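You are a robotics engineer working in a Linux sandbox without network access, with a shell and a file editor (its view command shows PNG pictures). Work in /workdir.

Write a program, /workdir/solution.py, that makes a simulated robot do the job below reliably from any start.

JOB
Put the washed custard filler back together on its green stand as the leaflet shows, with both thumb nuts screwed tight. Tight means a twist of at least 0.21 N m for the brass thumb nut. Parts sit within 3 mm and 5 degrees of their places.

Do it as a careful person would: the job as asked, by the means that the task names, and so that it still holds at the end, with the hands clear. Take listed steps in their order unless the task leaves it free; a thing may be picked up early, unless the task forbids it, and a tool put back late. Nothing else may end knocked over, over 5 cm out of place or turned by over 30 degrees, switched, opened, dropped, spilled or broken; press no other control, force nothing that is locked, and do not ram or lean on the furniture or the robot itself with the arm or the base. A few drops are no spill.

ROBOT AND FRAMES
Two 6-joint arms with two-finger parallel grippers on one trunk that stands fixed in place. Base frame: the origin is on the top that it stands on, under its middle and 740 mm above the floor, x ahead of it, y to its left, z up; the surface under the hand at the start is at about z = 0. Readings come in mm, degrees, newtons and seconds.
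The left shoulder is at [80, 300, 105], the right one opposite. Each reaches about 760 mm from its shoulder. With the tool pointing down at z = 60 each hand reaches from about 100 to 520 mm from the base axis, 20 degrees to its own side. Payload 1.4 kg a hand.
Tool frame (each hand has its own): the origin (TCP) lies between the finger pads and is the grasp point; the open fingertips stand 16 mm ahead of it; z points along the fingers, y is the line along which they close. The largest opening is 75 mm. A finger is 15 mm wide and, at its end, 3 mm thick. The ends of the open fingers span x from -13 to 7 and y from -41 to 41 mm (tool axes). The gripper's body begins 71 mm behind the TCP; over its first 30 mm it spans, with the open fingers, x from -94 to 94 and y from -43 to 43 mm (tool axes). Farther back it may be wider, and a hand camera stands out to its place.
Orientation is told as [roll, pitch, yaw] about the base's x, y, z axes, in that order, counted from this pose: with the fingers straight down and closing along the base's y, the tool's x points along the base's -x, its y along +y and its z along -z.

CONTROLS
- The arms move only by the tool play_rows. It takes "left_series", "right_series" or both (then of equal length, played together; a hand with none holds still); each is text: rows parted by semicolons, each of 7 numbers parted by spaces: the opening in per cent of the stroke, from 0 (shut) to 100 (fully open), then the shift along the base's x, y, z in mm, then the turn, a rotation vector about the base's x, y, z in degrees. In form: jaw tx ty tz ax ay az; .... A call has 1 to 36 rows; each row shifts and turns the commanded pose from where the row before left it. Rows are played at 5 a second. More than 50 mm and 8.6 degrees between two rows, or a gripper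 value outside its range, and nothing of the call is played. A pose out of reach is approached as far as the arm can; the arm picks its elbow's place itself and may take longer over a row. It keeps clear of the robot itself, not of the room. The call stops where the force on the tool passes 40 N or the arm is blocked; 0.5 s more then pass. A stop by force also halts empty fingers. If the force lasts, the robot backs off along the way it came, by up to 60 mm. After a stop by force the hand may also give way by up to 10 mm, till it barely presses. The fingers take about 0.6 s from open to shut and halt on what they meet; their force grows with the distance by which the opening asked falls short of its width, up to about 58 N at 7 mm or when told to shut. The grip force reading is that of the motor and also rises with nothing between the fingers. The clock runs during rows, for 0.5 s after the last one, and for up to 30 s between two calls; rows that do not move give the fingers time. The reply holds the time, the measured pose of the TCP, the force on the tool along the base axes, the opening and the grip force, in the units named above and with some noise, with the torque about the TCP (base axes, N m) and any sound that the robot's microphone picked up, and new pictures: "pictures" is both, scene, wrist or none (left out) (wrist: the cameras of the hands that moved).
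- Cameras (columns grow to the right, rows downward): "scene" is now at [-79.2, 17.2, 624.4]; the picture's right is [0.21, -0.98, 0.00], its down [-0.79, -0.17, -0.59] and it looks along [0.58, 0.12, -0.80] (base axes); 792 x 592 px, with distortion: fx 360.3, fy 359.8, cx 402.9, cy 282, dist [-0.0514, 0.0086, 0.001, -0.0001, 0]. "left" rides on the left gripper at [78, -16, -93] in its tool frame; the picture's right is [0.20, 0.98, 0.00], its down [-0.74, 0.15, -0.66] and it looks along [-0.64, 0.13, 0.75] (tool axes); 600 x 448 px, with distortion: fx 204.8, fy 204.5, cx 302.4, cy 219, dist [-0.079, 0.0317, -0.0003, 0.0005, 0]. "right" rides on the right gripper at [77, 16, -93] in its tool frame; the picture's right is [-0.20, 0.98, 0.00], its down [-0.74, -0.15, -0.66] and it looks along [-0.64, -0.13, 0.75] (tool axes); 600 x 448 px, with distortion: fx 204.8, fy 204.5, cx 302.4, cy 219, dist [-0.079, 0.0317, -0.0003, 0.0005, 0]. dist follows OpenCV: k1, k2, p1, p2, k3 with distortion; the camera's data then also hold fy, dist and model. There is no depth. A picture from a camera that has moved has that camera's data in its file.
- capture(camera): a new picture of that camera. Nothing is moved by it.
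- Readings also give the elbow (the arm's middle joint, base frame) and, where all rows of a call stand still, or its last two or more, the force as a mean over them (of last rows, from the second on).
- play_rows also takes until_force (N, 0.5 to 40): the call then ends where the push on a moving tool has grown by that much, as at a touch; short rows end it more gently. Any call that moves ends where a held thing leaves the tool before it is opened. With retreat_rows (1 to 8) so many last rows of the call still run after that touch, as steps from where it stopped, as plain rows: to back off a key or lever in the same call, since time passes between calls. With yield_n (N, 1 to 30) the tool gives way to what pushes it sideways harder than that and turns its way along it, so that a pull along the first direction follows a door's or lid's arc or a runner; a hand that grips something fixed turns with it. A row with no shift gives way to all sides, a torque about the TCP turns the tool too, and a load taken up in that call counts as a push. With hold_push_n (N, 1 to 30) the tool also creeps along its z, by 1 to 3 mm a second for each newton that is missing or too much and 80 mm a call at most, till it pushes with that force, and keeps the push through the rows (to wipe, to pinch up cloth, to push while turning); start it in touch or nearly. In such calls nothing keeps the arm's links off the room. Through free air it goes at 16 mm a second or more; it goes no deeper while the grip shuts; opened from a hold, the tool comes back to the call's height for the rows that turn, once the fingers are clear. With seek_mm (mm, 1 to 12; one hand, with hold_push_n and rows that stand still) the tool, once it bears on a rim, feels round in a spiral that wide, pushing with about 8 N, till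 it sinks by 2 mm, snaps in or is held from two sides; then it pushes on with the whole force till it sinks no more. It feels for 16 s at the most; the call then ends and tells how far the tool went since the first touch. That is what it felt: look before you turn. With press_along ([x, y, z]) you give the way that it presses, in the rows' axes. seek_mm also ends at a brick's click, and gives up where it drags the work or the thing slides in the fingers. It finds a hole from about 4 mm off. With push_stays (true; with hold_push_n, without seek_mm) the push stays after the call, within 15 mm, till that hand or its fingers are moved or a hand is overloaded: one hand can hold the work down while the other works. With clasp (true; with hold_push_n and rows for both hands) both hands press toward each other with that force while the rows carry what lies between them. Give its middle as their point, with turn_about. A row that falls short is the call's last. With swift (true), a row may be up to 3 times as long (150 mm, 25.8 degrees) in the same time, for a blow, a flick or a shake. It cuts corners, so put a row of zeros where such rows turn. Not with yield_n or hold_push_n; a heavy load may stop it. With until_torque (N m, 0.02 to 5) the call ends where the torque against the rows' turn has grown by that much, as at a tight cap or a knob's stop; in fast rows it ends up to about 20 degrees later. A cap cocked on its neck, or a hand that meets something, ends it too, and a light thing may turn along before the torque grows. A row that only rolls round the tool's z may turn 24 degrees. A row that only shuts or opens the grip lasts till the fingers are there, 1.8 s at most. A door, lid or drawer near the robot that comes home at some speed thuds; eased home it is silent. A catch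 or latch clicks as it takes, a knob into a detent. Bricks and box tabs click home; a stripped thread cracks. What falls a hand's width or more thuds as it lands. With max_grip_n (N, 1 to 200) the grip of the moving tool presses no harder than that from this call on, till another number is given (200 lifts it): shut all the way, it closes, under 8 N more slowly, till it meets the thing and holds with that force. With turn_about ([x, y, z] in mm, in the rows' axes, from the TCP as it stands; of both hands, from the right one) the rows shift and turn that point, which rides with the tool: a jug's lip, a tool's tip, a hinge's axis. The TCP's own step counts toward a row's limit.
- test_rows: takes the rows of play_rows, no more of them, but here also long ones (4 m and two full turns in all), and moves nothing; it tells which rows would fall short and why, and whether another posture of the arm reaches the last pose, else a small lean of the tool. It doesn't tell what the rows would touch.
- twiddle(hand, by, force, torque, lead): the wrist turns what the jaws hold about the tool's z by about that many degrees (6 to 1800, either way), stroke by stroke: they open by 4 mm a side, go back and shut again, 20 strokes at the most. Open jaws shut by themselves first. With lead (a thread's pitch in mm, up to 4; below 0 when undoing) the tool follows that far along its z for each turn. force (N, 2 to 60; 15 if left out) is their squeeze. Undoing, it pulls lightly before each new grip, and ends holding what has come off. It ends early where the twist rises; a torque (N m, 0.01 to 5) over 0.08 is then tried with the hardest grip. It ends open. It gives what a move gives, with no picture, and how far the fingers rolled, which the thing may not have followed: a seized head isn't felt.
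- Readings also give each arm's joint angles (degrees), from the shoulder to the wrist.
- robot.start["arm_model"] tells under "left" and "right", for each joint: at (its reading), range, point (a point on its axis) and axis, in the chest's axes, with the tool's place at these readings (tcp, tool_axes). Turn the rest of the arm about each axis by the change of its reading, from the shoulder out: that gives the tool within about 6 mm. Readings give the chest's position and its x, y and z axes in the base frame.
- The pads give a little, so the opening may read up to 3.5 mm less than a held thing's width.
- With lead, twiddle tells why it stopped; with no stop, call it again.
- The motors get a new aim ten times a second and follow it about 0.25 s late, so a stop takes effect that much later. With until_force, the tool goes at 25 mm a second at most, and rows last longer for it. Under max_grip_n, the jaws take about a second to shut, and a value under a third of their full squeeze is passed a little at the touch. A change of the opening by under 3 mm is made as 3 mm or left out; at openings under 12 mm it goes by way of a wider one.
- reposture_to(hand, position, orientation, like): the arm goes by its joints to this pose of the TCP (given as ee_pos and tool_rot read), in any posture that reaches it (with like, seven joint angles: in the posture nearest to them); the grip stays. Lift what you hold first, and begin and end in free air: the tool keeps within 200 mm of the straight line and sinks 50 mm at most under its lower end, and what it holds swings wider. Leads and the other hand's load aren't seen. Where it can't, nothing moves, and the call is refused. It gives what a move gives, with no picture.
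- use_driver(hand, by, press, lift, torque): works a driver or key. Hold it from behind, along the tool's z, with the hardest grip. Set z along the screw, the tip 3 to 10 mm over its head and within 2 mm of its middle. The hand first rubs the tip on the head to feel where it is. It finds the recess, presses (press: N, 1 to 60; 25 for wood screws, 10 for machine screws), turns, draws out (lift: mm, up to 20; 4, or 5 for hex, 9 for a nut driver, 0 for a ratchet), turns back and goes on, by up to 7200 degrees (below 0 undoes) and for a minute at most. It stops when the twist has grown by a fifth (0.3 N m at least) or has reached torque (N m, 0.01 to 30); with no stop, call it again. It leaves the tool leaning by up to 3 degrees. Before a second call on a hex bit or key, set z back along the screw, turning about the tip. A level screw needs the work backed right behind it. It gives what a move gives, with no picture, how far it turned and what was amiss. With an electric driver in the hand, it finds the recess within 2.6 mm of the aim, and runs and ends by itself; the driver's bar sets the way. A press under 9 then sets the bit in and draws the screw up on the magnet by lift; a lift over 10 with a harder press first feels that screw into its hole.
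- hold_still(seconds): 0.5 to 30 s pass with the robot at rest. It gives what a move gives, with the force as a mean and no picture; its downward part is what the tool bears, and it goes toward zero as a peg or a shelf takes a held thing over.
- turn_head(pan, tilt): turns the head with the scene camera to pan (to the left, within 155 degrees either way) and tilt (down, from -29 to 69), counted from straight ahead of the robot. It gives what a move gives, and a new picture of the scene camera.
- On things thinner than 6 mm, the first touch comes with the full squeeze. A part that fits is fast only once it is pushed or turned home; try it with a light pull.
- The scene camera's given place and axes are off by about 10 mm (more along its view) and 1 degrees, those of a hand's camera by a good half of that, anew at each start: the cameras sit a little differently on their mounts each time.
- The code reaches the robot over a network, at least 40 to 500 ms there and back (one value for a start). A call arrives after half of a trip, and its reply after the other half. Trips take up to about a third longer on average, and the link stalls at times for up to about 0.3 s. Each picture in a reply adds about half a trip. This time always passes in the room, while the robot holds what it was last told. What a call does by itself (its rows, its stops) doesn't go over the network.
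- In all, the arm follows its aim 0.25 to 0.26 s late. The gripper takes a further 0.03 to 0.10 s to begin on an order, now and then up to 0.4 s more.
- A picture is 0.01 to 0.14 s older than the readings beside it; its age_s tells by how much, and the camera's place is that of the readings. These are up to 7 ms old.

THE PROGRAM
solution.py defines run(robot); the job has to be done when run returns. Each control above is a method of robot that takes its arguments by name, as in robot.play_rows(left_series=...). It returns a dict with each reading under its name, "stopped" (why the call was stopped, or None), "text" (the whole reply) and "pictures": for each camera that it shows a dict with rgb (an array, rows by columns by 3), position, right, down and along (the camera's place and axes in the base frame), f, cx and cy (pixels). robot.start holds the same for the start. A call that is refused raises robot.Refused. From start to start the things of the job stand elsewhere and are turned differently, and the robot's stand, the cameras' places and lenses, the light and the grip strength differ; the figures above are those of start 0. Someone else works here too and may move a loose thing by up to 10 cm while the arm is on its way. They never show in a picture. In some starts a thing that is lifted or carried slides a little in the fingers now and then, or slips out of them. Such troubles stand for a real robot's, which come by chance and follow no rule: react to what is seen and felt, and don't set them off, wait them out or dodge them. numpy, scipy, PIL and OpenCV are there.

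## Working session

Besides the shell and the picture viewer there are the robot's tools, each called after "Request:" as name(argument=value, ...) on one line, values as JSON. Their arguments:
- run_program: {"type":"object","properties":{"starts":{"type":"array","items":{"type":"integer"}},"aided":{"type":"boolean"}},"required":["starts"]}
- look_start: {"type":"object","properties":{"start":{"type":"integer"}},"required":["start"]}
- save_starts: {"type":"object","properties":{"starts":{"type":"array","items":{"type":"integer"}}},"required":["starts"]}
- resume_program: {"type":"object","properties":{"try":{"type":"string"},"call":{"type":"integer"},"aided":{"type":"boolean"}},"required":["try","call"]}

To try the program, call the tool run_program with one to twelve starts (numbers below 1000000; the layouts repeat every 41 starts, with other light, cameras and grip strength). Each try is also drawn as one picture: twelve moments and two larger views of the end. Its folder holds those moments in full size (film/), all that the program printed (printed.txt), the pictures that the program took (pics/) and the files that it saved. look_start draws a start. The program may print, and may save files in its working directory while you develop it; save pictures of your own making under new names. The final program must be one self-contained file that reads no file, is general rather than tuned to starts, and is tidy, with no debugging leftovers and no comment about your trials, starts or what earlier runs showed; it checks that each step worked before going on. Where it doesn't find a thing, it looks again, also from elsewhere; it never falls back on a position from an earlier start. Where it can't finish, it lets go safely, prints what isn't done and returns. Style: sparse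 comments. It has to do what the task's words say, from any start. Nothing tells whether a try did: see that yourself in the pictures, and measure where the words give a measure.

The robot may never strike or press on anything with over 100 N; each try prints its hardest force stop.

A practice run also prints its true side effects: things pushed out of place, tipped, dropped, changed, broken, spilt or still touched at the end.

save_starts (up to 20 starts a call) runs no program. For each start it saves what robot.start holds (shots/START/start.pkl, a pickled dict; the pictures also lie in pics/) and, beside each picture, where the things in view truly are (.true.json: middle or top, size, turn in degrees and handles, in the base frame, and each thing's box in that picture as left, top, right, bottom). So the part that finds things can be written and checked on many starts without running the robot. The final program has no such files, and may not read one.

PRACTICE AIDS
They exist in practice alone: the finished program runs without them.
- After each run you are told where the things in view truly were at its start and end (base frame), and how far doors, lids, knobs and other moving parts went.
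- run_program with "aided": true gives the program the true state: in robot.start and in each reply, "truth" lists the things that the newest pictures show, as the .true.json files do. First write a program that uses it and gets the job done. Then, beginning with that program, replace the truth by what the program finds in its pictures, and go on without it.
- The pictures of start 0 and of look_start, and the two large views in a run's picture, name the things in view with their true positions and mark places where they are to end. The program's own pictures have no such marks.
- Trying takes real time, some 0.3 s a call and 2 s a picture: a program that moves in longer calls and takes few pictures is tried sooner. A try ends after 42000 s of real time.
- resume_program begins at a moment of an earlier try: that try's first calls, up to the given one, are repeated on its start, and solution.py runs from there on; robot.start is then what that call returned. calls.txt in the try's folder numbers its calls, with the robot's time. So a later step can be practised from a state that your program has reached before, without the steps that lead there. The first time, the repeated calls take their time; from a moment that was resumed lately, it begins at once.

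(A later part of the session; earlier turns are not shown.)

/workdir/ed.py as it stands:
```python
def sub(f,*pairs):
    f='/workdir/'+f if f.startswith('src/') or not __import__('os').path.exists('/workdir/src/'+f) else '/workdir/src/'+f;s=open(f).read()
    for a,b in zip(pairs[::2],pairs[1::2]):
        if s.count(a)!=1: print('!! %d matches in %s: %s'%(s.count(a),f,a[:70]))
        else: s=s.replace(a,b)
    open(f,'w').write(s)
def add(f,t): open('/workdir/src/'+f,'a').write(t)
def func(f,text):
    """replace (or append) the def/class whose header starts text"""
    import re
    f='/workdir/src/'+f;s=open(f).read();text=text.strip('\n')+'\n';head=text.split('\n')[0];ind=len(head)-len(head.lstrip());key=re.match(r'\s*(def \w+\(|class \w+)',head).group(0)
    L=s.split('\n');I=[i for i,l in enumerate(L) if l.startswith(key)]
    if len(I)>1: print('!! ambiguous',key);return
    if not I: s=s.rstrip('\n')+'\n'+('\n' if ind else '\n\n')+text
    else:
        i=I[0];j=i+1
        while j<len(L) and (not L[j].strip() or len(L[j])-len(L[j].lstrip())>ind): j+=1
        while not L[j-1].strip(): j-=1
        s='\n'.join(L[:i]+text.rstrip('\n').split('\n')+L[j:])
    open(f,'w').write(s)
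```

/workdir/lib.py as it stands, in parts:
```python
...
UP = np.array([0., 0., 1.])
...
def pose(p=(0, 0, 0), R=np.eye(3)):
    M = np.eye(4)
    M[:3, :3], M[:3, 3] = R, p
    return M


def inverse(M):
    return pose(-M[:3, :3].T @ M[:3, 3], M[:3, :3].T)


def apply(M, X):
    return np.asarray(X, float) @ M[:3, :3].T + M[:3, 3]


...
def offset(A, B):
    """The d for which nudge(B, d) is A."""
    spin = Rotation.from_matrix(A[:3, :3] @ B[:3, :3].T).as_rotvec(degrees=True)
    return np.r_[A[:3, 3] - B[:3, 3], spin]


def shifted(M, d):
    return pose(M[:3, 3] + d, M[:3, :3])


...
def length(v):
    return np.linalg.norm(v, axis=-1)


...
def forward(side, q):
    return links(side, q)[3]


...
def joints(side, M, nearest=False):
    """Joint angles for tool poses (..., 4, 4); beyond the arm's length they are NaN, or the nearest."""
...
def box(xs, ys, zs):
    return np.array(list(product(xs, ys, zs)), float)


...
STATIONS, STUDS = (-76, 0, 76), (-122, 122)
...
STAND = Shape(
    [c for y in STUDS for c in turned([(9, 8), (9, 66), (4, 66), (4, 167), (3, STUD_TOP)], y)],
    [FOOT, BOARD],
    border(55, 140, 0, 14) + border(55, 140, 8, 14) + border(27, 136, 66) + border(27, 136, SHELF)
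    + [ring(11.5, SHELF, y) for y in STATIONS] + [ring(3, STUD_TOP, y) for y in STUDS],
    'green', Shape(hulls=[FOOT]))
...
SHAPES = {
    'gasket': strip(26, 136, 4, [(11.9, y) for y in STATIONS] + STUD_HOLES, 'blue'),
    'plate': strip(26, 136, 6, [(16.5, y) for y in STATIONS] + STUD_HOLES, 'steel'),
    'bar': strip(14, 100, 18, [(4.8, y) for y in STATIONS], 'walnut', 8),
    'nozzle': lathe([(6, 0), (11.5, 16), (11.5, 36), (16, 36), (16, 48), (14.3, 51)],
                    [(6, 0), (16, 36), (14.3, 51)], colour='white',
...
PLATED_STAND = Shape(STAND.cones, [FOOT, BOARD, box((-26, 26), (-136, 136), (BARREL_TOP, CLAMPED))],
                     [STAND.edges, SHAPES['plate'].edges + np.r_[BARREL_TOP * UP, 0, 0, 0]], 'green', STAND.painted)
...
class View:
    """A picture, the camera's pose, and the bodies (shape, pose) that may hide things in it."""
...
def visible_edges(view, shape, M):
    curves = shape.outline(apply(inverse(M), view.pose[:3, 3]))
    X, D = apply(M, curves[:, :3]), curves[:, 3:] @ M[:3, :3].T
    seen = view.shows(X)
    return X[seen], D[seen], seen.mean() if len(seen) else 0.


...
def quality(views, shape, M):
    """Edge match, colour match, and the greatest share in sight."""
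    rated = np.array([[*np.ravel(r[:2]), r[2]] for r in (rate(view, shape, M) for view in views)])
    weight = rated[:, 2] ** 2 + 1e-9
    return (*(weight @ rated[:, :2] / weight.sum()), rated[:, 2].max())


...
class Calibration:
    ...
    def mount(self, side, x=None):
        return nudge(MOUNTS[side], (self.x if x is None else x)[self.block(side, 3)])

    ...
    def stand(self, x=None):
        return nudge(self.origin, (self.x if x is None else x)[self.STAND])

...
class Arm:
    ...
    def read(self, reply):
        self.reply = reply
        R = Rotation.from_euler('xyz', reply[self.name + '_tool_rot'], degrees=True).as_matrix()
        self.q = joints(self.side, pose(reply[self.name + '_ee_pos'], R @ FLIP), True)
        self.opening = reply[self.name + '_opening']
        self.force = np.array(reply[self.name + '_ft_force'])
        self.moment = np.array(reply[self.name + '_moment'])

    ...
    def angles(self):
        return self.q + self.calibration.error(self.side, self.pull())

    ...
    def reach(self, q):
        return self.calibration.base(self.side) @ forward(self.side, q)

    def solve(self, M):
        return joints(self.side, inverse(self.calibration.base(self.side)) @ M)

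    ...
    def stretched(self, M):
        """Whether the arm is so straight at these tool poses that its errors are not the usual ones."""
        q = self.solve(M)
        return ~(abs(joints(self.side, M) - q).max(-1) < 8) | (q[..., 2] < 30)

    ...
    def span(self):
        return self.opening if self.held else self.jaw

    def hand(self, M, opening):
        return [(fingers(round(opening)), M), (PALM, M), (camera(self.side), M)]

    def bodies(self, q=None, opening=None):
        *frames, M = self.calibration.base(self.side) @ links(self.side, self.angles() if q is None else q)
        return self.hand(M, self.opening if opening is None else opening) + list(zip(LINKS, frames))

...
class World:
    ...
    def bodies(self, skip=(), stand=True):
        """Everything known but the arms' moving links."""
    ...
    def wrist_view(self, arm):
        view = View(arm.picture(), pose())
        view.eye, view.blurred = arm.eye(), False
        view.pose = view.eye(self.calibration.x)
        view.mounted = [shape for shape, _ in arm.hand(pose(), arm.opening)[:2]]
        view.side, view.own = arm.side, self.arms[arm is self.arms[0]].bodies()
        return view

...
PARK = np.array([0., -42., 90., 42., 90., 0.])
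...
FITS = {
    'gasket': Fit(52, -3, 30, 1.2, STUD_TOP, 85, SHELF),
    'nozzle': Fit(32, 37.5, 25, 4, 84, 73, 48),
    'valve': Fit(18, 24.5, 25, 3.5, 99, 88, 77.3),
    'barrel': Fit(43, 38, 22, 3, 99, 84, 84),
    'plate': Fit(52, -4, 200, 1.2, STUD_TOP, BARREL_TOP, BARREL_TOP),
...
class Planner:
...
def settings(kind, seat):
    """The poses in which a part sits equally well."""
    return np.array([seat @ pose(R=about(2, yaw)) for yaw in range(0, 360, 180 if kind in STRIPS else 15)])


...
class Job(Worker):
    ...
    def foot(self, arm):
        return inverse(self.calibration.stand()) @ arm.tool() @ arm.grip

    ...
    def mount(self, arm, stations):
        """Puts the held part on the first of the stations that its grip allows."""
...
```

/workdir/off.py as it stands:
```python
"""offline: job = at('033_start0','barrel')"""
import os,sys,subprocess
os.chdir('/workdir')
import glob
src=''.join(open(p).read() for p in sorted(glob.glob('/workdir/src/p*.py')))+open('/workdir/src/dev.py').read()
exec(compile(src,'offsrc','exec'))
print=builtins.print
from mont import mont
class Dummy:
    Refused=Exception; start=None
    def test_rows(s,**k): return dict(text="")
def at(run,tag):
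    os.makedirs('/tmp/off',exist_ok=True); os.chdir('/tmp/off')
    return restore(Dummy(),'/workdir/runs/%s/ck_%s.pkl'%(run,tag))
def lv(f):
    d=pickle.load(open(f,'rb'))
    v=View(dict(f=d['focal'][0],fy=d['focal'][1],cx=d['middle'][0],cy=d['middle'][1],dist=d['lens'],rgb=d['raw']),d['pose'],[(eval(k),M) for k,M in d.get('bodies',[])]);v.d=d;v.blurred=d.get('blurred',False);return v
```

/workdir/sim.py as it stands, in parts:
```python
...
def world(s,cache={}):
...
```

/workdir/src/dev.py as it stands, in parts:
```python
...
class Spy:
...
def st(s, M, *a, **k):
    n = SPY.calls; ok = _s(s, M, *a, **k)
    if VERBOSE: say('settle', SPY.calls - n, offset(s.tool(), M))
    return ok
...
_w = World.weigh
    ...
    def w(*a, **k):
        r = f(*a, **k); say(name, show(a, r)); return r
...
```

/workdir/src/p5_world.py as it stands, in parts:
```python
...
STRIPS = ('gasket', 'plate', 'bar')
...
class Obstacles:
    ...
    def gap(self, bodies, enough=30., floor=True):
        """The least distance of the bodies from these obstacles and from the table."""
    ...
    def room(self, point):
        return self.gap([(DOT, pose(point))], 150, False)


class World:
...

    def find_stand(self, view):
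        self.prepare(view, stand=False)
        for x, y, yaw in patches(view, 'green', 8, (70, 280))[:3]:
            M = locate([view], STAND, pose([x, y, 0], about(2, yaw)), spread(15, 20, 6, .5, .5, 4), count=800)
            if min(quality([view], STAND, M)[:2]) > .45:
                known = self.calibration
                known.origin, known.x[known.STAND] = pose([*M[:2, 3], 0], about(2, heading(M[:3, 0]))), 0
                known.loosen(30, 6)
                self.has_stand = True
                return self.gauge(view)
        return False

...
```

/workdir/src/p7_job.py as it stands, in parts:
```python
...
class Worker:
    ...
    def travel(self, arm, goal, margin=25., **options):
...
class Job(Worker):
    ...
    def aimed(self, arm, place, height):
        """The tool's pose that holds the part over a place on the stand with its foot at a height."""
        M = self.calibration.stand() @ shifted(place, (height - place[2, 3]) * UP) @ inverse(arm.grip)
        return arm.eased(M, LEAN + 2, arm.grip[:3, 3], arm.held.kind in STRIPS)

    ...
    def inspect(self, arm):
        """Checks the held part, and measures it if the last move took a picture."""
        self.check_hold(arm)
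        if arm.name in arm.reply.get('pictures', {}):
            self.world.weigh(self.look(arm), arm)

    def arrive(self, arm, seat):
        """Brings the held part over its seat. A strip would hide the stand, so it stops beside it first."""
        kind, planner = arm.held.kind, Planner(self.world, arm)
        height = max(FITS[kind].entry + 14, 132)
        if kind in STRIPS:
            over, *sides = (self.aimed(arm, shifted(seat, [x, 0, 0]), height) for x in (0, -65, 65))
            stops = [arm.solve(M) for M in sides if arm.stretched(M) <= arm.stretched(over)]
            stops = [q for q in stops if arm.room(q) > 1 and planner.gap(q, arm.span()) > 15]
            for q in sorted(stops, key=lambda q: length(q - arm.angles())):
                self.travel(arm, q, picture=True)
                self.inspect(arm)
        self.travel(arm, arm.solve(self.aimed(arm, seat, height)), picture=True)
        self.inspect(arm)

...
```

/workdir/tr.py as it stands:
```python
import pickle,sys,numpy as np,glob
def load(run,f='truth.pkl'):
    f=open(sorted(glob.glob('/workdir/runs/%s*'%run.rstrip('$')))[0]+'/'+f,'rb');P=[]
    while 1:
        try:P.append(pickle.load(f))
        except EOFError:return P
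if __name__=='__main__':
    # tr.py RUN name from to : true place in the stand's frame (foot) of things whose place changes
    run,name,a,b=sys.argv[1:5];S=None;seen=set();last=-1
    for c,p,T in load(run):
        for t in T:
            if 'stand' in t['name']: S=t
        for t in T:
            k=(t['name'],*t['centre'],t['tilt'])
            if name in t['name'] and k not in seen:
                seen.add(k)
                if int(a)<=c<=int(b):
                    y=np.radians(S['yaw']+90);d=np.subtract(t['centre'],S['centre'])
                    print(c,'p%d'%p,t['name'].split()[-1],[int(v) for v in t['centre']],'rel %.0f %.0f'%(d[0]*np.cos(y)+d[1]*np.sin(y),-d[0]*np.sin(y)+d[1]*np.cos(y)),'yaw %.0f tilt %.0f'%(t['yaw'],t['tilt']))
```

```bash
cd /workdir && cat > /tmp/a.py <<'EOF'
from off import *
import off,json
from tr import load
# share of the stand in sight against side offset
for run in sorted(glob.glob('/workdir/runs/090_*'))+sorted(glob.glob('/workdir/runs/086_*')):
    fs=sorted(glob.glob(run+'/v/*held_plate*'))
    v=lv(fs[-1]); job=at(run.split('/')[-1],'barrel'); S=job.calibration.stand(); w=job.world
    tool=v.d['tool']; cam=inverse(tool)@v.pose; grip=inverse(tool)@v.d['M']; arm=job.arms[v.d['side']<0]
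    plate=[p for p in w.parts if p.kind=='plate']
    out=[]
    for x in (-140,-115,-90,-65,0,65,90,115,140):
        T=shifted(tool,S[:3,0]*x+(182-v.d['M'][2,3])*UP); v.pose=T@cam
        v.bodies=[*w.bodies(plate,False),(SHAPES['plate'],T@grip),*arm.hand(T,51)[:2]]
        out.append(visible_edges(v,STAND,S)[2])
    print(run[-12:],arm.name[0],np.array(out), [os.path.exists(run+'/o/'+os.path.basename(f)[:3]+'_stand.jpg') for f in fs[:3]])
job=at('090_start2058','barrel'); w=job.world; arm=job.arms[1]; st=job.robot.start; S=job.calibration.stand()
def given(p): return pose(p['position'],Rotation.from_matrix(np.array([p['right'],p['down'],p['along']]).T).as_matrix())
arm.read(st); mount=inverse(forward(-1,arm.q))@given(st['pictures']['right'])
v0=lv(sorted(glob.glob('/workdir/runs/090_start2058/v/*held_plate*'))[0]); part=[p for p in w.parts if p.kind=='plate'][0]
arm.held,part.arm=part,arm; arm.grip=arm.taken=g0=inverse(v0.d['tool'])@v0.d['M']; arm.opening=v0.d['opening']
job.arms[0].q=job.arms[0].aim=PARK
for n in range(368,470):
    f='/workdir/runs/089_start2058/pics/%03d_right'%n
    if not os.path.exists(f+'.png'): continue
    p=json.load(open(f+'.json')); p['rgb']=cv2.imread(f+'.png')[...,::-1]
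    arm.q=arm.aim=joints(-1,given(p)@inverse(mount),True); arm.reply=dict(pictures=dict(right=p))
    v=w.wrist_view(arm); ok=off._w(w,v,arm); F=job.foot(arm)
    print(n,ok,'%.2f'%quality([v],part.shape,v.pose@inverse(job.calibration.mount(-1))@arm.grip)[0],apply(F,box([0],STUDS,[0])).ravel().round(1),offset(arm.grip,g0).round(1))
EOF
./py /tmp/a.py
```

```text
90_start1017 r [0.1  0.07 0.   0.01 0.05 0.08 0.2  0.31 0.34] [False, True, False]
90_start1027 r [0.1  0.05 0.   0.03 0.05 0.14 0.2  0.29 0.31] [False, False, False]
90_start2054 r [0.36 0.34 0.22 0.02 0.06 0.   0.   0.07 0.21] [False, False, False]
90_start2058 r [0.38 0.35 0.19 0.   0.07 0.02 0.   0.02 0.26] [False, False, False]
_start123019 r [0.27 0.05 0.   0.   0.   0.01 0.19 0.33 0.36] [False, False, False]
_start123022 l [0.18 0.04 0.   0.02 0.06 0.01 0.22 0.33 0.35] [False, False, False]
_start205023 r [0.45 0.31 0.19 0.12 0.06 0.16 0.15 0.27 0.3 ] [False, False, False]
_start205027 l [0.1  0.07 0.   0.   0.   0.03 0.19 0.21 0.33] [False, False, False]
6_start41000 r [0.17 0.06 0.   0.   0.   0.01 0.19 0.22 0.33] [False, False, False]
_start410010 l [0.26 0.06 0.   0.   0.   0.   0.16 0.26 0.35] [False, False, False]
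6_start41005 r [0.5  0.3  0.15 0.15 0.07 0.13 0.14 0.28 0.3 ] [False, False, False]
6_start41006 l [0.27 0.14 0.   0.   0.   0.   0.16 0.26 0.34] [False, False, False]
6_start41015 r [0.21 0.06 0.06 0.06 0.   0.   0.01 0.06 0.07] [False, False, False]
6_start41036 l [0.06 0.05 0.   0.   0.   0.07 0.06 0.18 0.23] [False, False, False]
6_start82024 r [0.34 0.22 0.2  0.03 0.   0.   0.01 0.09 0.24] [False, False, False]
6_start82031 r [0.24 0.01 0.   0.03 0.07 0.06 0.18 0.34 0.37] [False, False, False]
368 True 0.68 [  68.5 -120.8  173.8   60.3  123.   178.3] [ 1.1 -0.2  1.4 -0.1 -0.1 -0.1]
369 True 0.68 [ -65.9 -125.5  177.8  -71.   118.4  179.9] [ 1.1 -0.2  1.5  0.1 -0.2 -0.2]
370 True 0.71 [   2.1 -123.9  177.2   -2.8  120.1  178.6] [ 1.5 -0.   1.1  0.3 -0.1 -0.2]
373 True 0.67 [   1.9 -121.4  163.6   -4.6  122.5  167.3] [ 1.6  0.   1.   1.   1.7 -0.4]
374 True 0.66 [   1.6 -121.6  150.2   -3.8  121.6  168.9] [ 1.9 -0.   0.5  0.4  3.7 -0.1]
376 True 0.68 [  -0.4 -121.9  170.6   -4.7  121.2  191. ] [ 1.9 -0.   0.6  0.4  3.7 -0.2]
378 True 0.71 [   3.4 -121.4  167.9   -3.   122.5  168.8] [2.  0.1 0.1 0.1 5.2 0.1]
379 True 0.71 [   1.1 -122.1  167.4   -3.6  121.9  169. ] [2.  0.1 0.1 0.  5.3 0.1]
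380 True 0.71 [   3.2 -123.9  172.2   -2.2  120.1  173.7] [2.  0.1 0.1 0.1 5.2 0.1]
382 True 0.73 [   3.1 -121.4  168.2   -4.   122.5  169.1] [ 2.1  0.  -0.   0.   6.5  0.1]
383 True 0.73 [   1.1 -122.1  167.6   -4.6  121.9  168.9] [ 2.1  0.1 -0.   0.2  6.7  0.1]
384 True 0.74 [   3.4 -123.7  171.6   -3.1  120.2  173.4] [ 2.1  0.1 -0.1 -0.   6.7  0.1]
386 True 0.71 [   2.6 -121.4  168.2   -3.4  122.5  169.2] [ 2.2  0.1 -0.3 -0.1  8.2  0.2]
387 True 0.72 [   1.6 -122.8  167.2   -3.9  121.1  169.1] [ 2.2  0.1 -0.3 -0.1  8.2  0.2]
388 True 0.69 [   2.6 -124.5  170.2   -3.1  119.4  172.5] [ 2.1  0.1 -0.2  0.1  8.1  0.1]
391 True 0.73 [   2.4 -122.3  168.2   -3.2  121.7  168.7] [ 2.2 -0.  -0.3  0.3  9.7  0. ]
392 True 0.72 [   1.7 -123.9  167.3   -4.4  120.   168.4] [ 2.1 -0.1 -0.1  0.5  9.6 -0.1]
393 True 0.71 [   3.  -127.9  171.8   -2.2  116.   172.4] [ 2.1 -0.1 -0.1  0.4  9.6 -0. ]
396 True 0.70 [   3.9 -121.   168.4   -3.4  122.8  168.5] [ 2.2 -0.1 -0.3  0.4 11.1 -0.1]
397 True 0.71 [   3.1 -122.6  167.3   -3.6  121.3  168.5] [ 2.2 -0.  -0.4  0.3 11.  -0.1]
398 True 0.74 [   4.9 -126.   172.5   -1.9  117.9  172. ] [ 2.1  0.1 -0.3  0.4 10.9 -0.2]
401 True 0.73 [   1.2 -122.1  159.8   -4.6  121.7  168. ] [ 2.1 -0.1 -0.4  0.6 13.1 -0.3]
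402 True 0.68 [   1.2 -122.   150.6   -4.2  121.3  168.3] [ 2.2 -0.1 -0.7  0.4 14.5 -0.2]
403 True 0.69 [   0.6 -124.6  171.2   -3.4  118.6  190.3] [ 2.3 -0.1 -0.7  0.4 14.6 -0.2]
406 True 0.77 [   1.7 -121.6  168.3   -3.1  122.3  168.7] [ 2.4 -0.1 -1.   0.3 16.  -0.1]
407 True 0.75 [   1.6 -122.   150.6   -2.8  121.3  168.5] [ 2.4 -0.1 -1.2  0.1 18.6 -0.1]
408 True 0.76 [   1.  -124.7  172.5   -2.   118.6  190.7] [ 2.4 -0.1 -1.1  0.1 18.6 -0.1]
410 True 0.75 [   1.6 -121.   168.9   -3.4  122.9  168.5] [ 2.5 -0.1 -1.2 -0.  19.7 -0.1]
411 True 0.76 [   1.4 -121.7  150.9   -2.6  121.6  168.7] [ 2.6 -0.1 -1.5  0.1 22.9 -0.1]
412 True 0.77 [   0.4 -125.3  172.7   -1.6  118.   190.7] [ 2.6 -0.1 -1.5  0.2 22.9 -0.1]
415 True 0.73 [   3.  -121.7  169.2   -3.6  122.2  168.4] [ 2.6 -0.1 -1.6  0.1 23.9 -0.1]
416 True 0.68 [  -1.5 -123.   145.8   -5.4  119.9  168.6] [ 2.7 -0.1 -2.   0.1 28.1 -0.1]
417 True 0.70 [   0.6 -125.6  171.5   -3.6  117.2  195.1] [ 2.8 -0.1 -2.1 -0.  28.1 -0.1]
419 True 0.60 [   2.4 -125.2  163.9   -3.2  118.7  168.6] [ 1.   0.  -0.2  0.2 30.3 -0.1]
420 True 0.61 [   0.4 -126.1  161.8   -4.1  117.8  168.3] [ 1.   0.2 -0.1  0.4 30.2 -0.2]
421 True 0.60 [   1.8 -127.4  171.1   -2.2  116.4  178.6] [ 0.9  0.1  0.   0.6 30.2 -0.2]
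423 True 0.59 [   2.4 -123.8  176.    -4.6  120.   168.6] [ 2.   0.1 -1.2  0.3 30.2 -0.2]
424 True 0.62 [   1.9 -123.9  168.6   -5.1  120.   167.1] [ 2.5 -0.2 -1.8  0.2 30.3  0. ]
425 True 0.63 [   3.3 -126.1  172.6   -3.6  117.8  171.1] [ 2.4 -0.2 -1.8  0.2 30.2  0. ]
428 True 0.61 [   1.3 -121.6  173.5   -5.5  122.3  168.4] [ 2.5 -0.2 -1.8  0.1 30.3  0. ]
429 True 0.61 [   0.5 -122.7  170.1   -6.2  121.2  166.9] [ 2.5 -0.2 -1.8  0.1 30.3  0. ]
430 True 0.62 [   2.8 -124.9  174.5   -4.4  119.   171.4] [ 2.4 -0.1 -1.8  0.1 30.3  0. ]
432 True 0.58 [   0.3 -121.4  175.8   -5.4  122.4  168.5] [ 2.5 -0.1 -1.8  0.1 30.3  0. ]
434 True 0.62 [   5.7 -122.4  167.8   -5.9  121.3  167.1] [ 2.5 -0.2 -1.8  0.1 30.3  0.1]
435 True 0.61 [   6.8 -125.9  173.    -4.4  117.9  172.1] [ 2.4 -0.2 -1.8  0.1 30.2  0.1]
438 True 0.65 [-373.1    5.6   40.9 -130.4  -19.2   41.1] [ 2.2  0.  -1.7  0.2 30.1  0. ]
439 True 0.65 [-373.7    4.2   43.8 -130.9  -20.    43.2] [ 2.4  0.1 -1.9  0.1 30.2 -0.1]
445 True 0.38 [-375.2    3.1   50.7 -132.4  -20.5   47. ] [ 1.7 -0.1 -2.3 -0.2 29.6  0.2]
447 True 0.74 [-363.2    3.1   68.9 -137.   -18.6  157.5] [ 3.8 -0.2 -0.9  0.9 34.8 -0.7]
449 False 0.23 [-364.5    5.5   -5.3 -138.2  -18.1   83. ] [ 3.8 -0.2 -0.9  0.9 34.8 -0.7]
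454 False 0.11 [  67.  -111.5  135.8   61.   116.4  222.6] [ 3.8 -0.2 -0.9  0.9 34.8 -0.7]
456 False 0.21 [ -63.5 -111.5  132.5  -70.7  114.9  223.4] [ 3.8 -0.2 -0.9  0.9 34.8 -0.7]
457 False 0.13 [   1.6 -111.2  134.7   -2.9  115.7  224.4] [ 3.8 -0.2 -0.9  0.9 34.8 -0.7]
459 True 0.75 [   2.4 -121.8  168.6   -2.7  122.2  169. ] [ 1.3 -0.1  0.6  0.7 15.2 -0.3]
460 True 0.74 [   2.2 -123.7  167.6   -3.5  120.3  169. ] [ 1.3 -0.   0.5  0.7 15.3 -0.3]
461 True 0.75 [   4.2 -127.1  172.1   -1.4  116.8  172.4] [ 1.3  0.   0.6  0.7 15.2 -0.3]
463 True 0.71 [   2.1 -123.1  162.7   -4.3  120.8  168.2] [ 1.1 -0.2  1.   0.9 17.4 -0.6]
464 True 0.71 [   2.4 -121.8  150.2   -4.7  121.5  168.4] [ 1.2 -0.1  0.7  0.6 19.2 -0.5]
465 True 0.75 [   1.7 -124.7  172.8   -4.2  118.6  189.6] [ 1.3 -0.1  0.6  0.5 19.3 -0.5]
467 True 0.76 [   2.2 -122.   165.    -2.4  121.9  168.4] [ 1.5 -0.2  0.6  0.2 21.4 -0.3]
468 True 0.77 [   0.4 -122.1  150.3   -3.4  121.1  168.5] [ 1.7 -0.1  0.6 -0.  23.4 -0.1]
469 True 0.74 [  -0.4 -125.3  173.7   -2.6  118.1  190.5] [ 1.7 -0.1  0.7 -0.1 23.4 -0.1]
```

```bash
cd /workdir && sed -n 19,260p src/p6_plan.py; sed -n 142,200p src/p4_rig.py; sed -n 342,362p src/p4_rig.py
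```

```text
Plan = namedtuple('Plan', 'cost arm grasp opening')
PITCH, THREAD_END = 1.25, 140
TILTS = (10, 17, 24, 31, 38, 45, 53)
LEAN = 8
# How far parts may be tipped when they are put down, and the tilts that some of them then sink to.
SET_DOWN = {'nozzle': (78, 0, 112, 180), 'valve': (84, 112, 180), 'barrel': (0, 90), 'nut': (0, 90, 104, 180),
            'piston': (0, 80, 112), 'bar': (0, 42, 90)}
SINKS = {('nozzle', 112): 78, ('valve', 112): 84, ('nut', 104): 90, ('bar', 42): 0}
# Room left to the robot's own body: what its guard always accepts, and the least that it may.
ROOMY, SNUG = 20, -3
PLAY = 5
BACK = pose([0, 0, -42])
SHUT = 3


def parked(arm):
    return abs(arm.angles() - PARK).max() < 8


def facing(yaw, tilt, roll=0):
    return about(2, yaw) @ about(1, -tilt) @ about(0, roll) @ FLIP


def tip_depth(R):
    """How far the finger ends reach below the pads' middle."""
    return -min((R @ ([x, 0, z] - PAD))[2] for z, xs, _ in FINGER[:3] for x in xs)


def holding(kind, yaw, tilt, along=0):
    """The tool's pose in a part's own frame."""
    R = facing(yaw, tilt)
    return pose([0, along, FITS[kind].reach + min(tip_depth(R), 11.5)] - R @ PAD, R)


def sideways(tool):
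    """Whether one finger is under the other, so that the hand has to back out before it can rise."""
    return abs(tool[..., 2, 1]) > .5


def width(kind, grip):
    """The width between the pads of a part whose pose in the tool's frame is grip."""
    shape = SHAPES[kind]
    if abs(grip[1, 2]) > .7:
        return shape.high[2]
    z = np.clip(apply(inverse(grip), PAD)[2], 0, shape.high[2])
    return 2 * max((max(r0, r1) for r0, z0, r1, z1, _ in shape.cones if z0 - 6 < z < z1 + 6), default=shape.high[0])


def gape(part, tool, guard):
    spare = 9 if part.cornered else 12 if guard == SNUG else 18
    return min(width(part.kind, inverse(tool) @ part.pose) + spare, 75)


class Planner:
    def __init__(self, world, arm, skip=(), other_at=None, guard=ROOMY):
        self.world, self.arm, self.guard = world, arm, guard
        self.closest = 1 if any(part.cornered for part in skip) else 4
        bodies = world.obstacles(arm, skip, other_at, guard)
        self.obstacles, self.for_load = Obstacles(bodies), Obstacles([body[:2] for body in bodies])
        tall = [body for body in bodies if body[0].high[2] > PEDESTAL.high[2] or body[1][2, 3] > 60]
        self.for_upper = Obstacles(tall)

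    def gap(self, q, opening, enough=25., fingers_up=0., load=True):
        arm = self.arm
        tips, *rest, upper, fore, wrist = arm.bodies(q, opening)
        hand = [(tips[0], shifted(tips[1], fingers_up * UP)), *rest, wrist]
        least = self.for_upper.gap([upper], self.obstacles.gap([*hand, fore], enough), False)
        if load and arm.held:
            hand.append((arm.held.shape, tips[1] @ arm.grip))
            least = self.for_load.gap(hand[-1:], least)
        return Obstacles([(*upper, self.guard - 6)]).gap(hand, least, False)

    def passable(self, stops, margin, ends):
        arm = self.arm
        path = np.vstack([np.linspace(a, b, int(abs(b - a).max() / 2.5) + 2)[1:] for a, b in zip(stops, stops[1:])])
        tools = np.array([forward(arm.side, q) for q in (stops[0], *path)])
        if length(wrist_point(arm.side, tools)[:, :2]).min() < 25:
            return False
        along = np.cumsum(length(np.diff(tools[:, :3, 3], axis=0)))
        need = np.minimum(margin, np.minimum(ends[0] + .2 * along, ends[1] + .2 * (along[-1] - along)) - 2)
        return all(self.gap(path[k], arm.span(), need[k] + 1) >= need[k] for k in RNG.permutation(len(path)))

    def route(self, goal, margin=25.):
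        arm = self.arm
        start = arm.angles()
        ends = [self.gap(q, arm.span(), margin) for q in (start, goal)]
        options = [[start, goal]]
        for k in range(240):
            raised = np.zeros((2, 6))
            raised[:, 1:4] = RNG.uniform([-45, -35, -20], [5, 30, 15], (2, 3)) * (k + 12) / 150
            raised[:, 4:] = RNG.normal(0, k / 12, (2, 2))
            between = np.array([RNG.uniform(0, .15), RNG.uniform(.85, 1)] if k % 3 else [RNG.uniform(.1, .9)])
            vias = start + np.outer(between, goal - start) + raised[:len(between)]
            options.append([start, *arm.within(vias), goal])
        options.sort(key=lambda stops: length(np.diff(stops, axis=0) * [1, 1, 1, .6, .5, .3]).sum())
        for allowed in (margin, margin / 2, 6):
            for stops in options:
                if self.passable(stops, allowed, ends) and (self.guard == ROOMY or arm.allowed(
                        np.vstack([np.linspace(a, b, 11)[1:] for a, b in zip(stops, stops[1:])]))):
                    return stops
        raise Trouble(f'no free way for the {arm.name} arm')

    def vantage(self, points, earlier=(), margin=35., distances=(150, 360), of=None):
        """A posture from which the hand's camera sees most of the points, unlike the earlier ones."""
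        arm, world = self.arm, self.world
        middle, mount = points.mean(0), world.calibration.mount(arm.side)
        outward, tools = heading(arm.outward(middle)), []
        for yaw, tilt, roll, x, y, far in RNG.uniform((-100, -35, -45, -.6, -.8, distances[0]),
                                                      (100, 50, 45, .6, -.2, distances[1]), (3000, 6)):
            R, ray = facing(outward + yaw, tilt, roll), np.array([x, y, 1])
            tools.append(pose(middle - R @ apply(mount, far * ray / length(ray)), R))
        tools = np.array(tools)
        qs = arm.solve(tools)
        usable = (arm.room(qs) > 4) & (tools[:, 2, 3] > 125) & ~arm.stretched(tools)
        view, ranked = View(world.robot.start['pictures'][arm.name], pose()), []
        around = world.bodies([of]) if of else [body for body in world.bodies(stand=False) if body[0].high[2] > 100]
        for M, q in zip(tools[usable][:200], qs[usable]):
            view.pose, view.bodies = M @ mount, arm.hand(M, arm.opening)[:2] + around
            novelty = min([length((q - other) * [1.5, 1.5, 1.5, 1.5, 1, .6]) for other in earlier] + [90])
            score = view.shows(points).mean() + novelty / 200 - length(view.pose[:3, 3] - middle) / 800
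            ranked.append((score, tuple(q)))
        for _, q in sorted(ranked, reverse=True):
            if self.gap(np.array(q), arm.opening, margin + 1) > margin:
                return np.array(q)
        raise Trouble(f'the {arm.name} hand has nowhere to look from')

    def strain(self, tools, rise, kind=None):
        """How awkward each tool pose is, with room to rise from it; inf where out of reach."""
        arm, raised = self.arm, lifted(tools, rise)
        q = arm.solve(tools)
        low, high = arm.room(q), arm.room(arm.solve(raised))
        leaning = arm.room(arm.solve(arm.leaned(raised, LEAN, PAD, kind in STRIPS)))
        cost = (14 - np.minimum(low, high)).clip(0, 30) + abs(q[:, 4] - 90) / 5 + abs(q[:, 5]) / 20
        cost += 20 * arm.stretched(tools)
        return np.where((low > 2) & (np.maximum(high, leaning) > 2), cost + 12 * (high < 2), np.inf)

    def crowding(self, M, opening, rise, kind=None):
        """How tight it is round the hand on its way up from M; inf where it would touch."""
        least = 16.
        for z in np.linspace(0, rise, int(rise / 25) + 2):
            q = self.arm.solve(self.arm.eased(shifted(M, z * UP), LEAN, PAD, kind in STRIPS))
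            least = self.gap(q, opening, least, 7., False)
            if not least >= self.closest:
                return np.inf
        return 120 * (1 / least - 1 / 16)

    def admitted(self, M, opening):
        """Whether the robot's guard lets the hand down onto M, with some play."""
        arm = self.arm
        if self.guard == ROOMY and M[0, 3] > 160:
            return True
        key = (*M.round(1).ravel(), opening, *map(parked, self.world.arms))
        if key not in arm.verdicts:
            if not arm.held and abs(arm.opening - opening) > 3 and self.gap(arm.angles(), opening, 4) > 3:
                arm.set_jaw(opening)
            way = [q for z in (40, 30, 20, 10, 0) for q in arm.run_up(arm.eased(shifted(M, z * UP), 2 * LEAN))]
            around = [shifted(M, d) for d in box((-PLAY, PLAY), (-PLAY, PLAY), (0, 15))]
            path = np.array([*np.linspace(arm.angles(), way[0], 6)[1:], *way])
            arm.verdicts[key] = np.isfinite(path).all() and arm.allowed(path, 5, around)
        return arm.verdicts[key]

    def best(self, tools, opening, rise, kind=None, extra=0.):
        """Cost and index of the best of these tool poses."""
        costs, found = self.strain(tools, rise, kind) + extra, (np.inf, None)
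        for k in np.argsort(costs):
            if costs[k] >= found[0] - 2:
                break
            cost = costs[k] + self.crowding(tools[k], opening, rise, kind)
            if cost < found[0] and self.admitted(tools[k], opening):
                found = cost, k
        return found

    def clumsiness(self, tools, rise, kind, awkward):
        """What it costs that the arm reaches far, or sees a strip only edge-on, where the part meets its
        guides; inf where that makes it too unsteady, unless an awkward pose has to do."""
        arm, raised = self.arm, lifted(tools, rise - 10)
        raised = arm.leaned(raised, (2 - arm.room(arm.solve(raised))).clip(0, LEAN), PAD, kind in STRIPS)
        straight = np.nan_to_num(62 - arm.solve(raised)[:, 2]).clip(0) * (kind in STRIPS)
        unsteady = arm.stretched(raised) | (straight > 17) | (abs(tools[:, 2, 1]) > .9) & (kind in STRIPS)
        trapped = sideways(tools) & (arm.room(arm.solve(tools @ BACK)) < 4)
        return np.where(trapped | unsteady & (not awkward), np.inf, straight + 40 * unsteady)

    def setting(self, kind, grip, places, rise, awkward=True):
        """Cost and index of the best of these poses for a part that is held so."""
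        tools = places @ inverse(grip)
        return self.best(tools, width(kind, grip) + 12, rise, kind, self.clumsiness(tools, rise, kind, awkward))


@lru_cache(maxsize=None)
def strip_holds(kind):
    shape, holds = SHAPES[kind], []
    offsets = {'gasket': (12, 30, 48, 66), 'plate': (12, 28, 44), 'bar': (15, 30, 44, 58)}[kind]
    for tilt, along, yaw, roll in product((-38, -35, -31, -24, -17, 0, 28, 35, *TILTS),
                                          (0, *offsets, *np.negative(offsets)), (-90, 90), (0, -90, 90)):
        M = pose(shape.centre, about(1, roll)) @ pose(-shape.centre) @ holding(kind, yaw, tilt, along)
        hand = [(PALM, M), (camera(1), M), (camera(-1), M)]
        if (kind == 'bar' or not roll) and Obstacles([(shape, pose())]).gap(hand, 7, False) > 6:
            holds.append((abs(tilt) + abs(along) / (2 if kind == 'plate' else 5), M))
    return holds


@lru_cache(maxsize=4)
def pinches(kind, axes, seed):
    """Rough holds, anywhere along a part with these axes or on both its ends, that are good enough to move it."""
    shape, holds, axis = SHAPES[kind], [], 1 if kind in STRIPS else 2
    body, ends = Obstacles([(shape, pose())]), np.diag(shape.high - shape.centre - 5)
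    ranges = (0, -45, -35, -1, -6, 0, -4), (360, 55, 35, 1, 6, 0, 1)
    for yaw, tilt, roll, along, *off in np.random.default_rng(seed).uniform(*ranges, (2500, 7)):
        R = np.reshape(axes, (3, 3)).T @ facing(yaw, tilt, roll)
        askew = np.degrees(np.arcsin(min(abs(R[axis, 1]), 1)))
        if askew > 78 and shape.high[axis] < 65:
            askew, along = 100 - askew, 0
        if askew < (6 if kind in STRIPS else 24):
            M = pose(shape.centre + along * ends[axis] - R @ (PAD - off), R)
            hand = fingers(round(width(kind, inverse(M))) + 9), PALM, camera(1), camera(-1)
            if body.gap([(piece, M) for piece in hand], 1, False) > 0:
                cost = askew + abs(roll) / 2 + abs(tilt) / 4 + 3 * length(off) + abs(along) * shape.radius / 4
                holds.append((cost, [M]))
    return holds


def grasps(part):
    """Families of tool poses on a part, each with a cost; one family holds it the same way."""
    kind, M = part.kind, part.pose
    if part.cornered:
        families = pinches(kind, tuple(M[:3, :3].ravel()), len(part.failed))
    elif kind in STRIPS:
        families = [(cost, [hold]) for cost, hold in strip_holds(kind)]
    elif abs(M[2, 2]) > .9:
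        end = pose() if M[2, 2] > 0 else pose((part.shape.high[2] + FITS[kind].reach - 1.5) * UP, FLIP)
        families = [(abs(tilt) + 15 * (tilt < 10), [end @ holding(kind, yaw, tilt) for yaw in range(0, 360, 15)])
                    for tilt in (-38, -31, -22, -12, 0, *TILTS)]
    else:
        families = [(abs(tilt), [holding(kind, heading(M[2, :2]) + yaw, tilt) for yaw in (0, -15, 15, 180, 165, 195)])
                    for tilt in range(-130, 131, 10)]
    for cost, holds in families:
        tools = M @ np.array(holds)
        half = width(kind, inverse(holds[0])) / 2
        aside = abs(tools[:, 2, 1]) * (half + (6 if part.cornered else 12))
        sunk = (aside + [1.2 + tip_depth(T[:3, :3]) - apply(T, PAD)[2] for T in tools]).clip(0)
        tools[:, 2, 3] += sunk
        usable = (sunk < (7 if part.cornered else 10)) & (tools[:, 2, 2] < -.5)

    def reach(self, q):
        return self.calibration.base(self.side) @ forward(self.side, q)

    def solve(self, M):
        return joints(self.side, inverse(self.calibration.base(self.side)) @ M)

    def limits(self):
        shift = self.calibration.error(self.side, 0)
        return Q_MIN + shift, Q_MAX + shift

    def room(self, q):
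        low, high = self.limits()
        return np.nan_to_num(np.minimum(q - low, high - q).min(-1), nan=-90)

    def stretched(self, M):
        """Whether the arm is so straight at these tool poses that its errors are not the usual ones."""
        q = self.solve(M)
        return ~(abs(joints(self.side, M) - q).max(-1) < 8) | (q[..., 2] < 30)

    def within(self, q):
        low, high = self.limits()
        return q.clip(low + 2, high - 2)

    def outward(self, X):
        d = (X - [60, 300 * self.side, 0]) * [1, 1, 0]
        return d / length(d)[..., None]

    def leaned(self, tools, angles, pivot, rolled):
        """Tool poses leaned outward about a point of the tool; if rolled, only along the line of the grip."""
        R = tools[:, :3, :3]
        point = tools[:, :3, 3] + R @ pivot
        way = self.outward(point)
        if rolled:
            way = R[:, :, 1] * np.sign((R[:, :, 1] * way).sum(1))[:, None]
        tools = tools.copy()
        tools[:, :3, :3] = turn(np.cross(way, UP) * np.reshape(angles, (-1, 1))) @ R
        tools[:, :3, 3] = point - tools[:, :3, :3] @ pivot
        return tools

    def eased(self, M, most, pivot=PAD, rolled=False):
        """M, leaned as little as it takes to be in reach."""
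        angles = np.arange(0, most + .1, .5)
        tools = self.leaned(np.tile(M, (len(angles), 1, 1)), angles, pivot, rolled)
        return tools[self.room(self.solve(tools)).clip(None, 2).argmax()]

    def span(self):
        return self.opening if self.held else self.jaw

    def hand(self, M, opening):
        return [(fingers(round(opening)), M), (PALM, M), (camera(self.side), M)]

    def bodies(self, q=None, opening=None):
        *frames, M = self.calibration.base(self.side) @ links(self.side, self.angles() if q is None else q)
        return self.hand(M, self.opening if opening is None else opening) + list(zip(LINKS, frames))

    def play(self, aims=(), still=0, jaw=None, picture=False, **options):
        """Sends joint aims as rows, whose shifts count in tenths of a millimetre; tells whether they all ran.
        A new opening of the jaws is reached first."""
    def picture(self):
        if self.name not in self.reply.get('pictures', {}):
            self.play(still=1, picture=True)
        return self.reply['pictures'][self.name]

    def eye(self):
        """The camera's present pose as a function of the calibration."""
        q, pull, known = self.q, self.pull(), self.calibration
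        side = self.side
        return lambda x: known.base(side, x) @ forward(side, q + known.error(side, pull, x)) @ known.mount(side, x)

    def relax(self):
        """Takes back the part of the aim that presses on something."""
        sag, friction = self.lag(self.q)
        rest = self.q + sag + self.bend(self.q)
        rest += np.clip(self.aim - rest, -friction / 2, friction / 2)
        self.play(np.linspace(self.aim, rest, int(abs(rest - self.aim).max()) + 2)[1:])

    def shift(self, M, step=1.5, still=1, **options):
        """Moves straight to M where something may be touched on the way."""
        return self.play(self.aims(self.straight(self.tool(), M, step)), still, **options)
```

```bash
cd /workdir && cat > /tmp/a.py <<'EOF'
from off import *
import off,json
for kind,ck in ('gasket','ready'),('bar','piston'):
  print(kind)
  for run in sorted(glob.glob('/workdir/runs/086_*'))+['/workdir/runs/081_start1012','/workdir/runs/085_start1039','/workdir/runs/085_start1037']:
    fs=sorted(glob.glob(run+'/v/*held_%s*'%kind))
    v=lv(fs[-1]); job=at(run.split('/')[-1],ck); S=job.calibration.stand(); w=job.world
    tool=v.d['tool']; cam=inverse(tool)@v.pose; grip=inverse(tool)@v.d['M']; arm=job.arms[v.d['side']<0]
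    skip=[p for p in w.parts if p.kind==kind or p.kind=='plate' and p.home]
    out=[]
    for x in (-140,-115,-90,-65,0,65,90,115,140):
        T=shifted(tool,S[:3,0]*x+(FITS[kind].entry+14-v.d['M'][2,3])*UP); v.pose=T@cam
        v.bodies=[*w.bodies(skip,False),(SHAPES[kind],T@grip),*arm.hand(T,v.d['opening'])[:2]]
        out.append(visible_edges(v,STAND if kind=='gasket' else PLATED_STAND,S)[2])
    print(run[-8:],arm.name[0],np.array(out), ''.join('-G'[os.path.exists(run+'/o/'+os.path.basename(f)[:3]+'_stand.jpg')] for f in fs[:8]))
EOF
./py /tmp/a.py
```

```text
gasket
rt123019 r [0.53 0.43 0.24 0.15 0.08 0.26 0.44 0.64 0.63] -G------
rt123022 l [0.5  0.4  0.24 0.12 0.08 0.37 0.48 0.66 0.64] G-G-----
rt205023 r [0.72 0.6  0.44 0.44 0.06 0.3  0.35 0.47 0.51] GG-----
rt205027 l [0.28 0.24 0.15 0.06 0.   0.28 0.34 0.35 0.38] G------
art41000 r [0.68 0.58 0.46 0.45 0.18 0.38 0.48 0.62 0.63] GGGGGG
rt410010 l [0.46 0.38 0.28 0.1  0.   0.29 0.36 0.37 0.42] -G------
art41005 r [0.69 0.55 0.41 0.33 0.06 0.3  0.35 0.48 0.52] GG-----
art41006 l [0.54 0.44 0.24 0.15 0.   0.2  0.36 0.45 0.62] G------
art41015 r [0.46 0.48 0.33 0.23 0.09 0.23 0.19 0.3  0.38] -G---GG
art41036 l [0.54 0.42 0.26 0.25 0.16 0.54 0.54 0.65 0.62] GG-GGGG
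art82024 r [0.37 0.35 0.34 0.27 0.   0.05 0.09 0.18 0.28] ------
art82031 r [0.48 0.34 0.21 0.1  0.07 0.29 0.45 0.63 0.62] -G------
tart1012 l [0.52 0.4  0.23 0.1  0.08 0.32 0.49 0.65 0.63] G-G----
tart1039 l [0.78 0.59 0.48 0.45 0.34 0.5  0.67 0.78 0.69] GGGGGGGG
tart1037 l [0.62 0.63 0.47 0.34 0.07 0.12 0.14 0.23 0.44] G------
bar
rt123019 l [0.12 0.02 0.02 0.   0.15 0.3  0.26 0.22 0.23] GG-G-G--
rt123022 l [0.49 0.42 0.39 0.27 0.17 0.13 0.17 0.21 0.28] GGGG-GG-
rt205023 l [0.24 0.23 0.21 0.2  0.13 0.21 0.19 0.18 0.16] GGGGG--
rt205027 r [0.26 0.24 0.23 0.23 0.14 0.22 0.19 0.18 0.18] GGGG--
art41000 r [0.14 0.13 0.02 0.02 0.15 0.25 0.27 0.23 0.24] GGG---
rt410010 r [0.29 0.28 0.25 0.25 0.15 0.26 0.23 0.22 0.2 ] -GG-G---
art41005 r [0.02 0.01 0.   0.   0.11 0.18 0.19 0.18 0.17] GGGG---
art41006 l [0.12 0.11 0.02 0.02 0.02 0.1  0.14 0.16 0.16] G-GG---
art41015 r [0.13 0.13 0.15 0.19 0.09 0.17 0.17 0.2  0.2 ] G-G----
art41036 r [0.31 0.29 0.28 0.28 0.21 0.29 0.26 0.25 0.23] GG-GGGG
art82024 r [0.22 0.22 0.25 0.24 0.13 0.07 0.08 0.13 0.18] GGG-G--
art82031 r [0.14 0.15 0.02 0.02 0.17 0.34 0.31 0.27 0.27] GGG-G---
tart1012 l [0.01 0.01 0.   0.   0.1  0.2  0.17 0.16 0.15] GG---G--
tart1039 r [0.02 0.01 0.01 0.   0.12 0.24 0.2  0.18 0.18] GGG-----
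tart1037 r [0.15 0.14 0.16 0.2  0.11 0.2  0.2  0.23 0.23] GGGGG---
```

```bash
cd /workdir && cp -r src src_old89 && cat > /tmp/e.py <<'EOF'
from ed import *
sub('p5_world.py', """    def find_stand(self, view):
""", """    def stand_in_sight(self, arm, M):
        \"\"\"How much of the stand the hand's camera would see past the held part, with the tool at M.\"\"\"
        plates = [part for part in self.parts if part.kind == 'plate' and part.home]
        carried = [*arm.hand(M, arm.opening)[:2], (arm.held.shape, M @ arm.grip)]
        view = View(self.robot.start['pictures'][arm.name], M @ self.calibration.mount(arm.side),
                    carried + self.bodies([arm.held, *plates], False))
        return visible_edges(view, self.reference, self.calibration.stand())[2]

    def find_stand(self, view):
""")
sub('p7_job.py', '''    def arrive(self, arm, seat):
        """Brings the held part over its seat. A strip would hide the stand, so it stops beside it first."""
        kind, planner = arm.held.kind, Planner(self.world, arm)
        height = max(FITS[kind].entry + 14, 132)
        if kind in STRIPS:
            over, *sides = (self.aimed(arm, shifted(seat, [x, 0, 0]), height) for x in (0, -65, 65))
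            stops = [arm.solve(M) for M in sides if arm.stretched(M) <= arm.stretched(over)]
            stops = [q for q in stops if arm.room(q) > 1 and planner.gap(q, arm.span()) > 15]
            for q in sorted(stops, key=lambda q: length(q - arm.angles())):
                self.travel(arm, q, picture=True)
                self.inspect(arm)
        self.travel(arm, arm.solve(self.aimed(arm, seat, height)), picture=True)
''', '''    def lookouts(self, arm, seat, height):
        """On each side of the stand, the nearest posture in which enough of it is seen past the held part."""
        planner, over = Planner(self.world, arm), self.aimed(arm, seat, height)
        for way in -1, 1:
            options = []
            for x in 65, 90, 115, 140:
                M = self.aimed(arm, shifted(seat, [way * x, 0, 0]), height)
                q = arm.solve(M)
                if arm.stretched(M) <= arm.stretched(over) and arm.room(q) > 1 and planner.gap(q, arm.span()) > 15:
                    options.append((min(self.world.stand_in_sight(arm, M), .36) - x / 1500, x, q))
            if options and max(options)[0] > .07:
                yield max(options)[2]

    def arrive(self, arm, seat):
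        """Brings the held part over its seat. A strip would hide the stand, so it stops beside it first."""
        kind = arm.held.kind
        height = max(FITS[kind].entry + 14, 132)
        if kind in STRIPS:
            for q in sorted(self.lookouts(arm, seat, height), key=lambda q: length(q - arm.angles())):
                self.travel(arm, q, picture=True)
                self.inspect(arm)
        self.travel(arm, arm.solve(self.aimed(arm, seat, height)), picture=True)
''')
EOF
./py /tmp/e.py; cat > /tmp/a.py <<'EOF'
from off import *
import off,json
for kind,ck in ('gasket','ready'),('plate','barrel'),('bar','piston'):
  print(kind)
  for run in sorted(glob.glob('/workdir/runs/08[156]_*')+glob.glob('/workdir/runs/090_*')):
    fs=sorted(glob.glob(run+'/v/*held_%s*'%kind))
    if not fs: continue
    v=lv(fs[-1]); job=at(run.split('/')[-1],ck); S=job.calibration.stand(); w=job.world
    w.reference=PLATED_STAND if kind=='bar' else STAND
    tool=v.d['tool']; arm=job.arms[v.d['side']<0]; o=job.arms[v.d['side']>0]; o.q=o.aim=PARK
    part=[p for p in w.parts if p.kind==kind][0]; arm.held,part.arm,arm.grip,arm.opening=part,arm,inverse(tool)@v.d['M'],v.d['opening']
    seat=min(settings(kind,pose([0,0,FITS[kind].seat])),key=lambda s:length(offset(S@s,v.d['M'])))
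    out=[]
    for q in job.lookouts(arm,seat,FITS[kind].entry+14):
        M=arm.reach(q); out.append('%.0f:%.2f'%((inverse(S)@M@arm.grip)[0,3],w.stand_in_sight(arm,M)))
    print(run.split('start')[1],' '.join(out) or 'NONE',end=' | ')
  print()
EOF
./py /tmp/a.py
```

```text
gasket
1012 65:0.49 | 1013 -90:0.41 | 1014 NONE | 1015 -140:0.43 90:0.39 | 1016 -65:0.49 90:0.46 | 1017 NONE | 1018 65:0.52 | 1019 -65:0.40 65:0.60 | 1021 -90:0.45 140:0.27 | 1022 -65:0.46 65:0.42 | 1023 -65:0.46 | 1024 NONE | 1026 -140:0.48 65:0.45 | 1027 -90:0.39 | 1028 -140:0.28 | 1029 NONE | 1032 -140:0.31 65:0.44 | 1033 -65:0.12 115:0.41 | 1034 -140:0.40 65:0.39 | 1035 -115:0.15 65:0.53 | 1036 -65:0.42 | 1037 -65:0.45 140:0.34 | 1038 -115:0.42 65:0.43 | 1039 -65:0.44 65:0.65 | 123019 -115:0.43 65:0.44 | 123022 -140:0.46 65:0.48 | 205023 -65:0.39 90:0.47 | 205027 -140:0.29 90:0.35 | 41000 -65:0.45 | 410010 -140:0.42 65:0.37 | 41005 -65:0.37 90:0.46 | 41006 -140:0.53 65:0.38 | 41015 140:0.38 | 41036 -115:0.42 65:0.57 | 82024 140:0.28 | 82031 -140:0.47 65:0.44 | 1017 NONE | 1027 -65:0.35 | 2054 -65:0.51 115:0.39 | 2058 90:0.37 | 
plate
1012 90:0.31 | 1013 NONE | 1014 NONE | 1016 -115:0.34 115:0.29 | 1017 90:0.20 | 1018 140:0.36 | 1019 140:0.29 | 1021 NONE | 1022 NONE | 1023 -140:0.38 | 1024 NONE | 1026 140:0.36 | 1027 NONE | 1028 -140:0.16 90:0.20 | 1029 -115:0.31 140:0.17 | 1032 90:0.32 | 1033 -140:0.36 140:0.27 | 1034 -140:0.20 115:0.31 | 1035 90:0.32 | 1036 90:0.20 | 1037 -115:0.31 | 1038 -140:0.27 115:0.32 | 1039 NONE | 123019 -140:0.27 140:0.36 | 123022 -140:0.18 115:0.32 | 205023 -140:0.44 115:0.29 | 205027 140:0.34 | 41000 -140:0.17 | 410010 90:0.16 | 41005 -65:0.16 115:0.26 | 41006 -140:0.25 115:0.30 | 41015 NONE | 41036 140:0.30 | 82024 -90:0.20 140:0.24 | 82031 -140:0.25 115:0.34 | 1017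 90:0.29 | 1027 NONE | 2054 -90:0.33 140:0.17 | 2058 -115:0.35 140:0.26 | 
bar
1012 65:0.20 | 1013 -65:0.21 | 1014 65:0.27 | Traceback (most recent call last):
  File "/tmp/a.py", line 8, in <module>
    v=lv(fs[-1]); job=at(run.split('/')[-1],ck); S=job.calibration.stand(); w=job.world
                      ~~^^^^^^^^^^^^^^^^^^^^^^^
  File "/workdir/off.py", line 14, in at
    return restore(Dummy(),'/workdir/runs/%s/ck_%s.pkl'%(run,tag))
  File "offsrc", line 2732, in restore
FileNotFoundError: [Errno 2] No such file or directory: '/workdir/runs/081_start1015/ck_piston.pkl'
```

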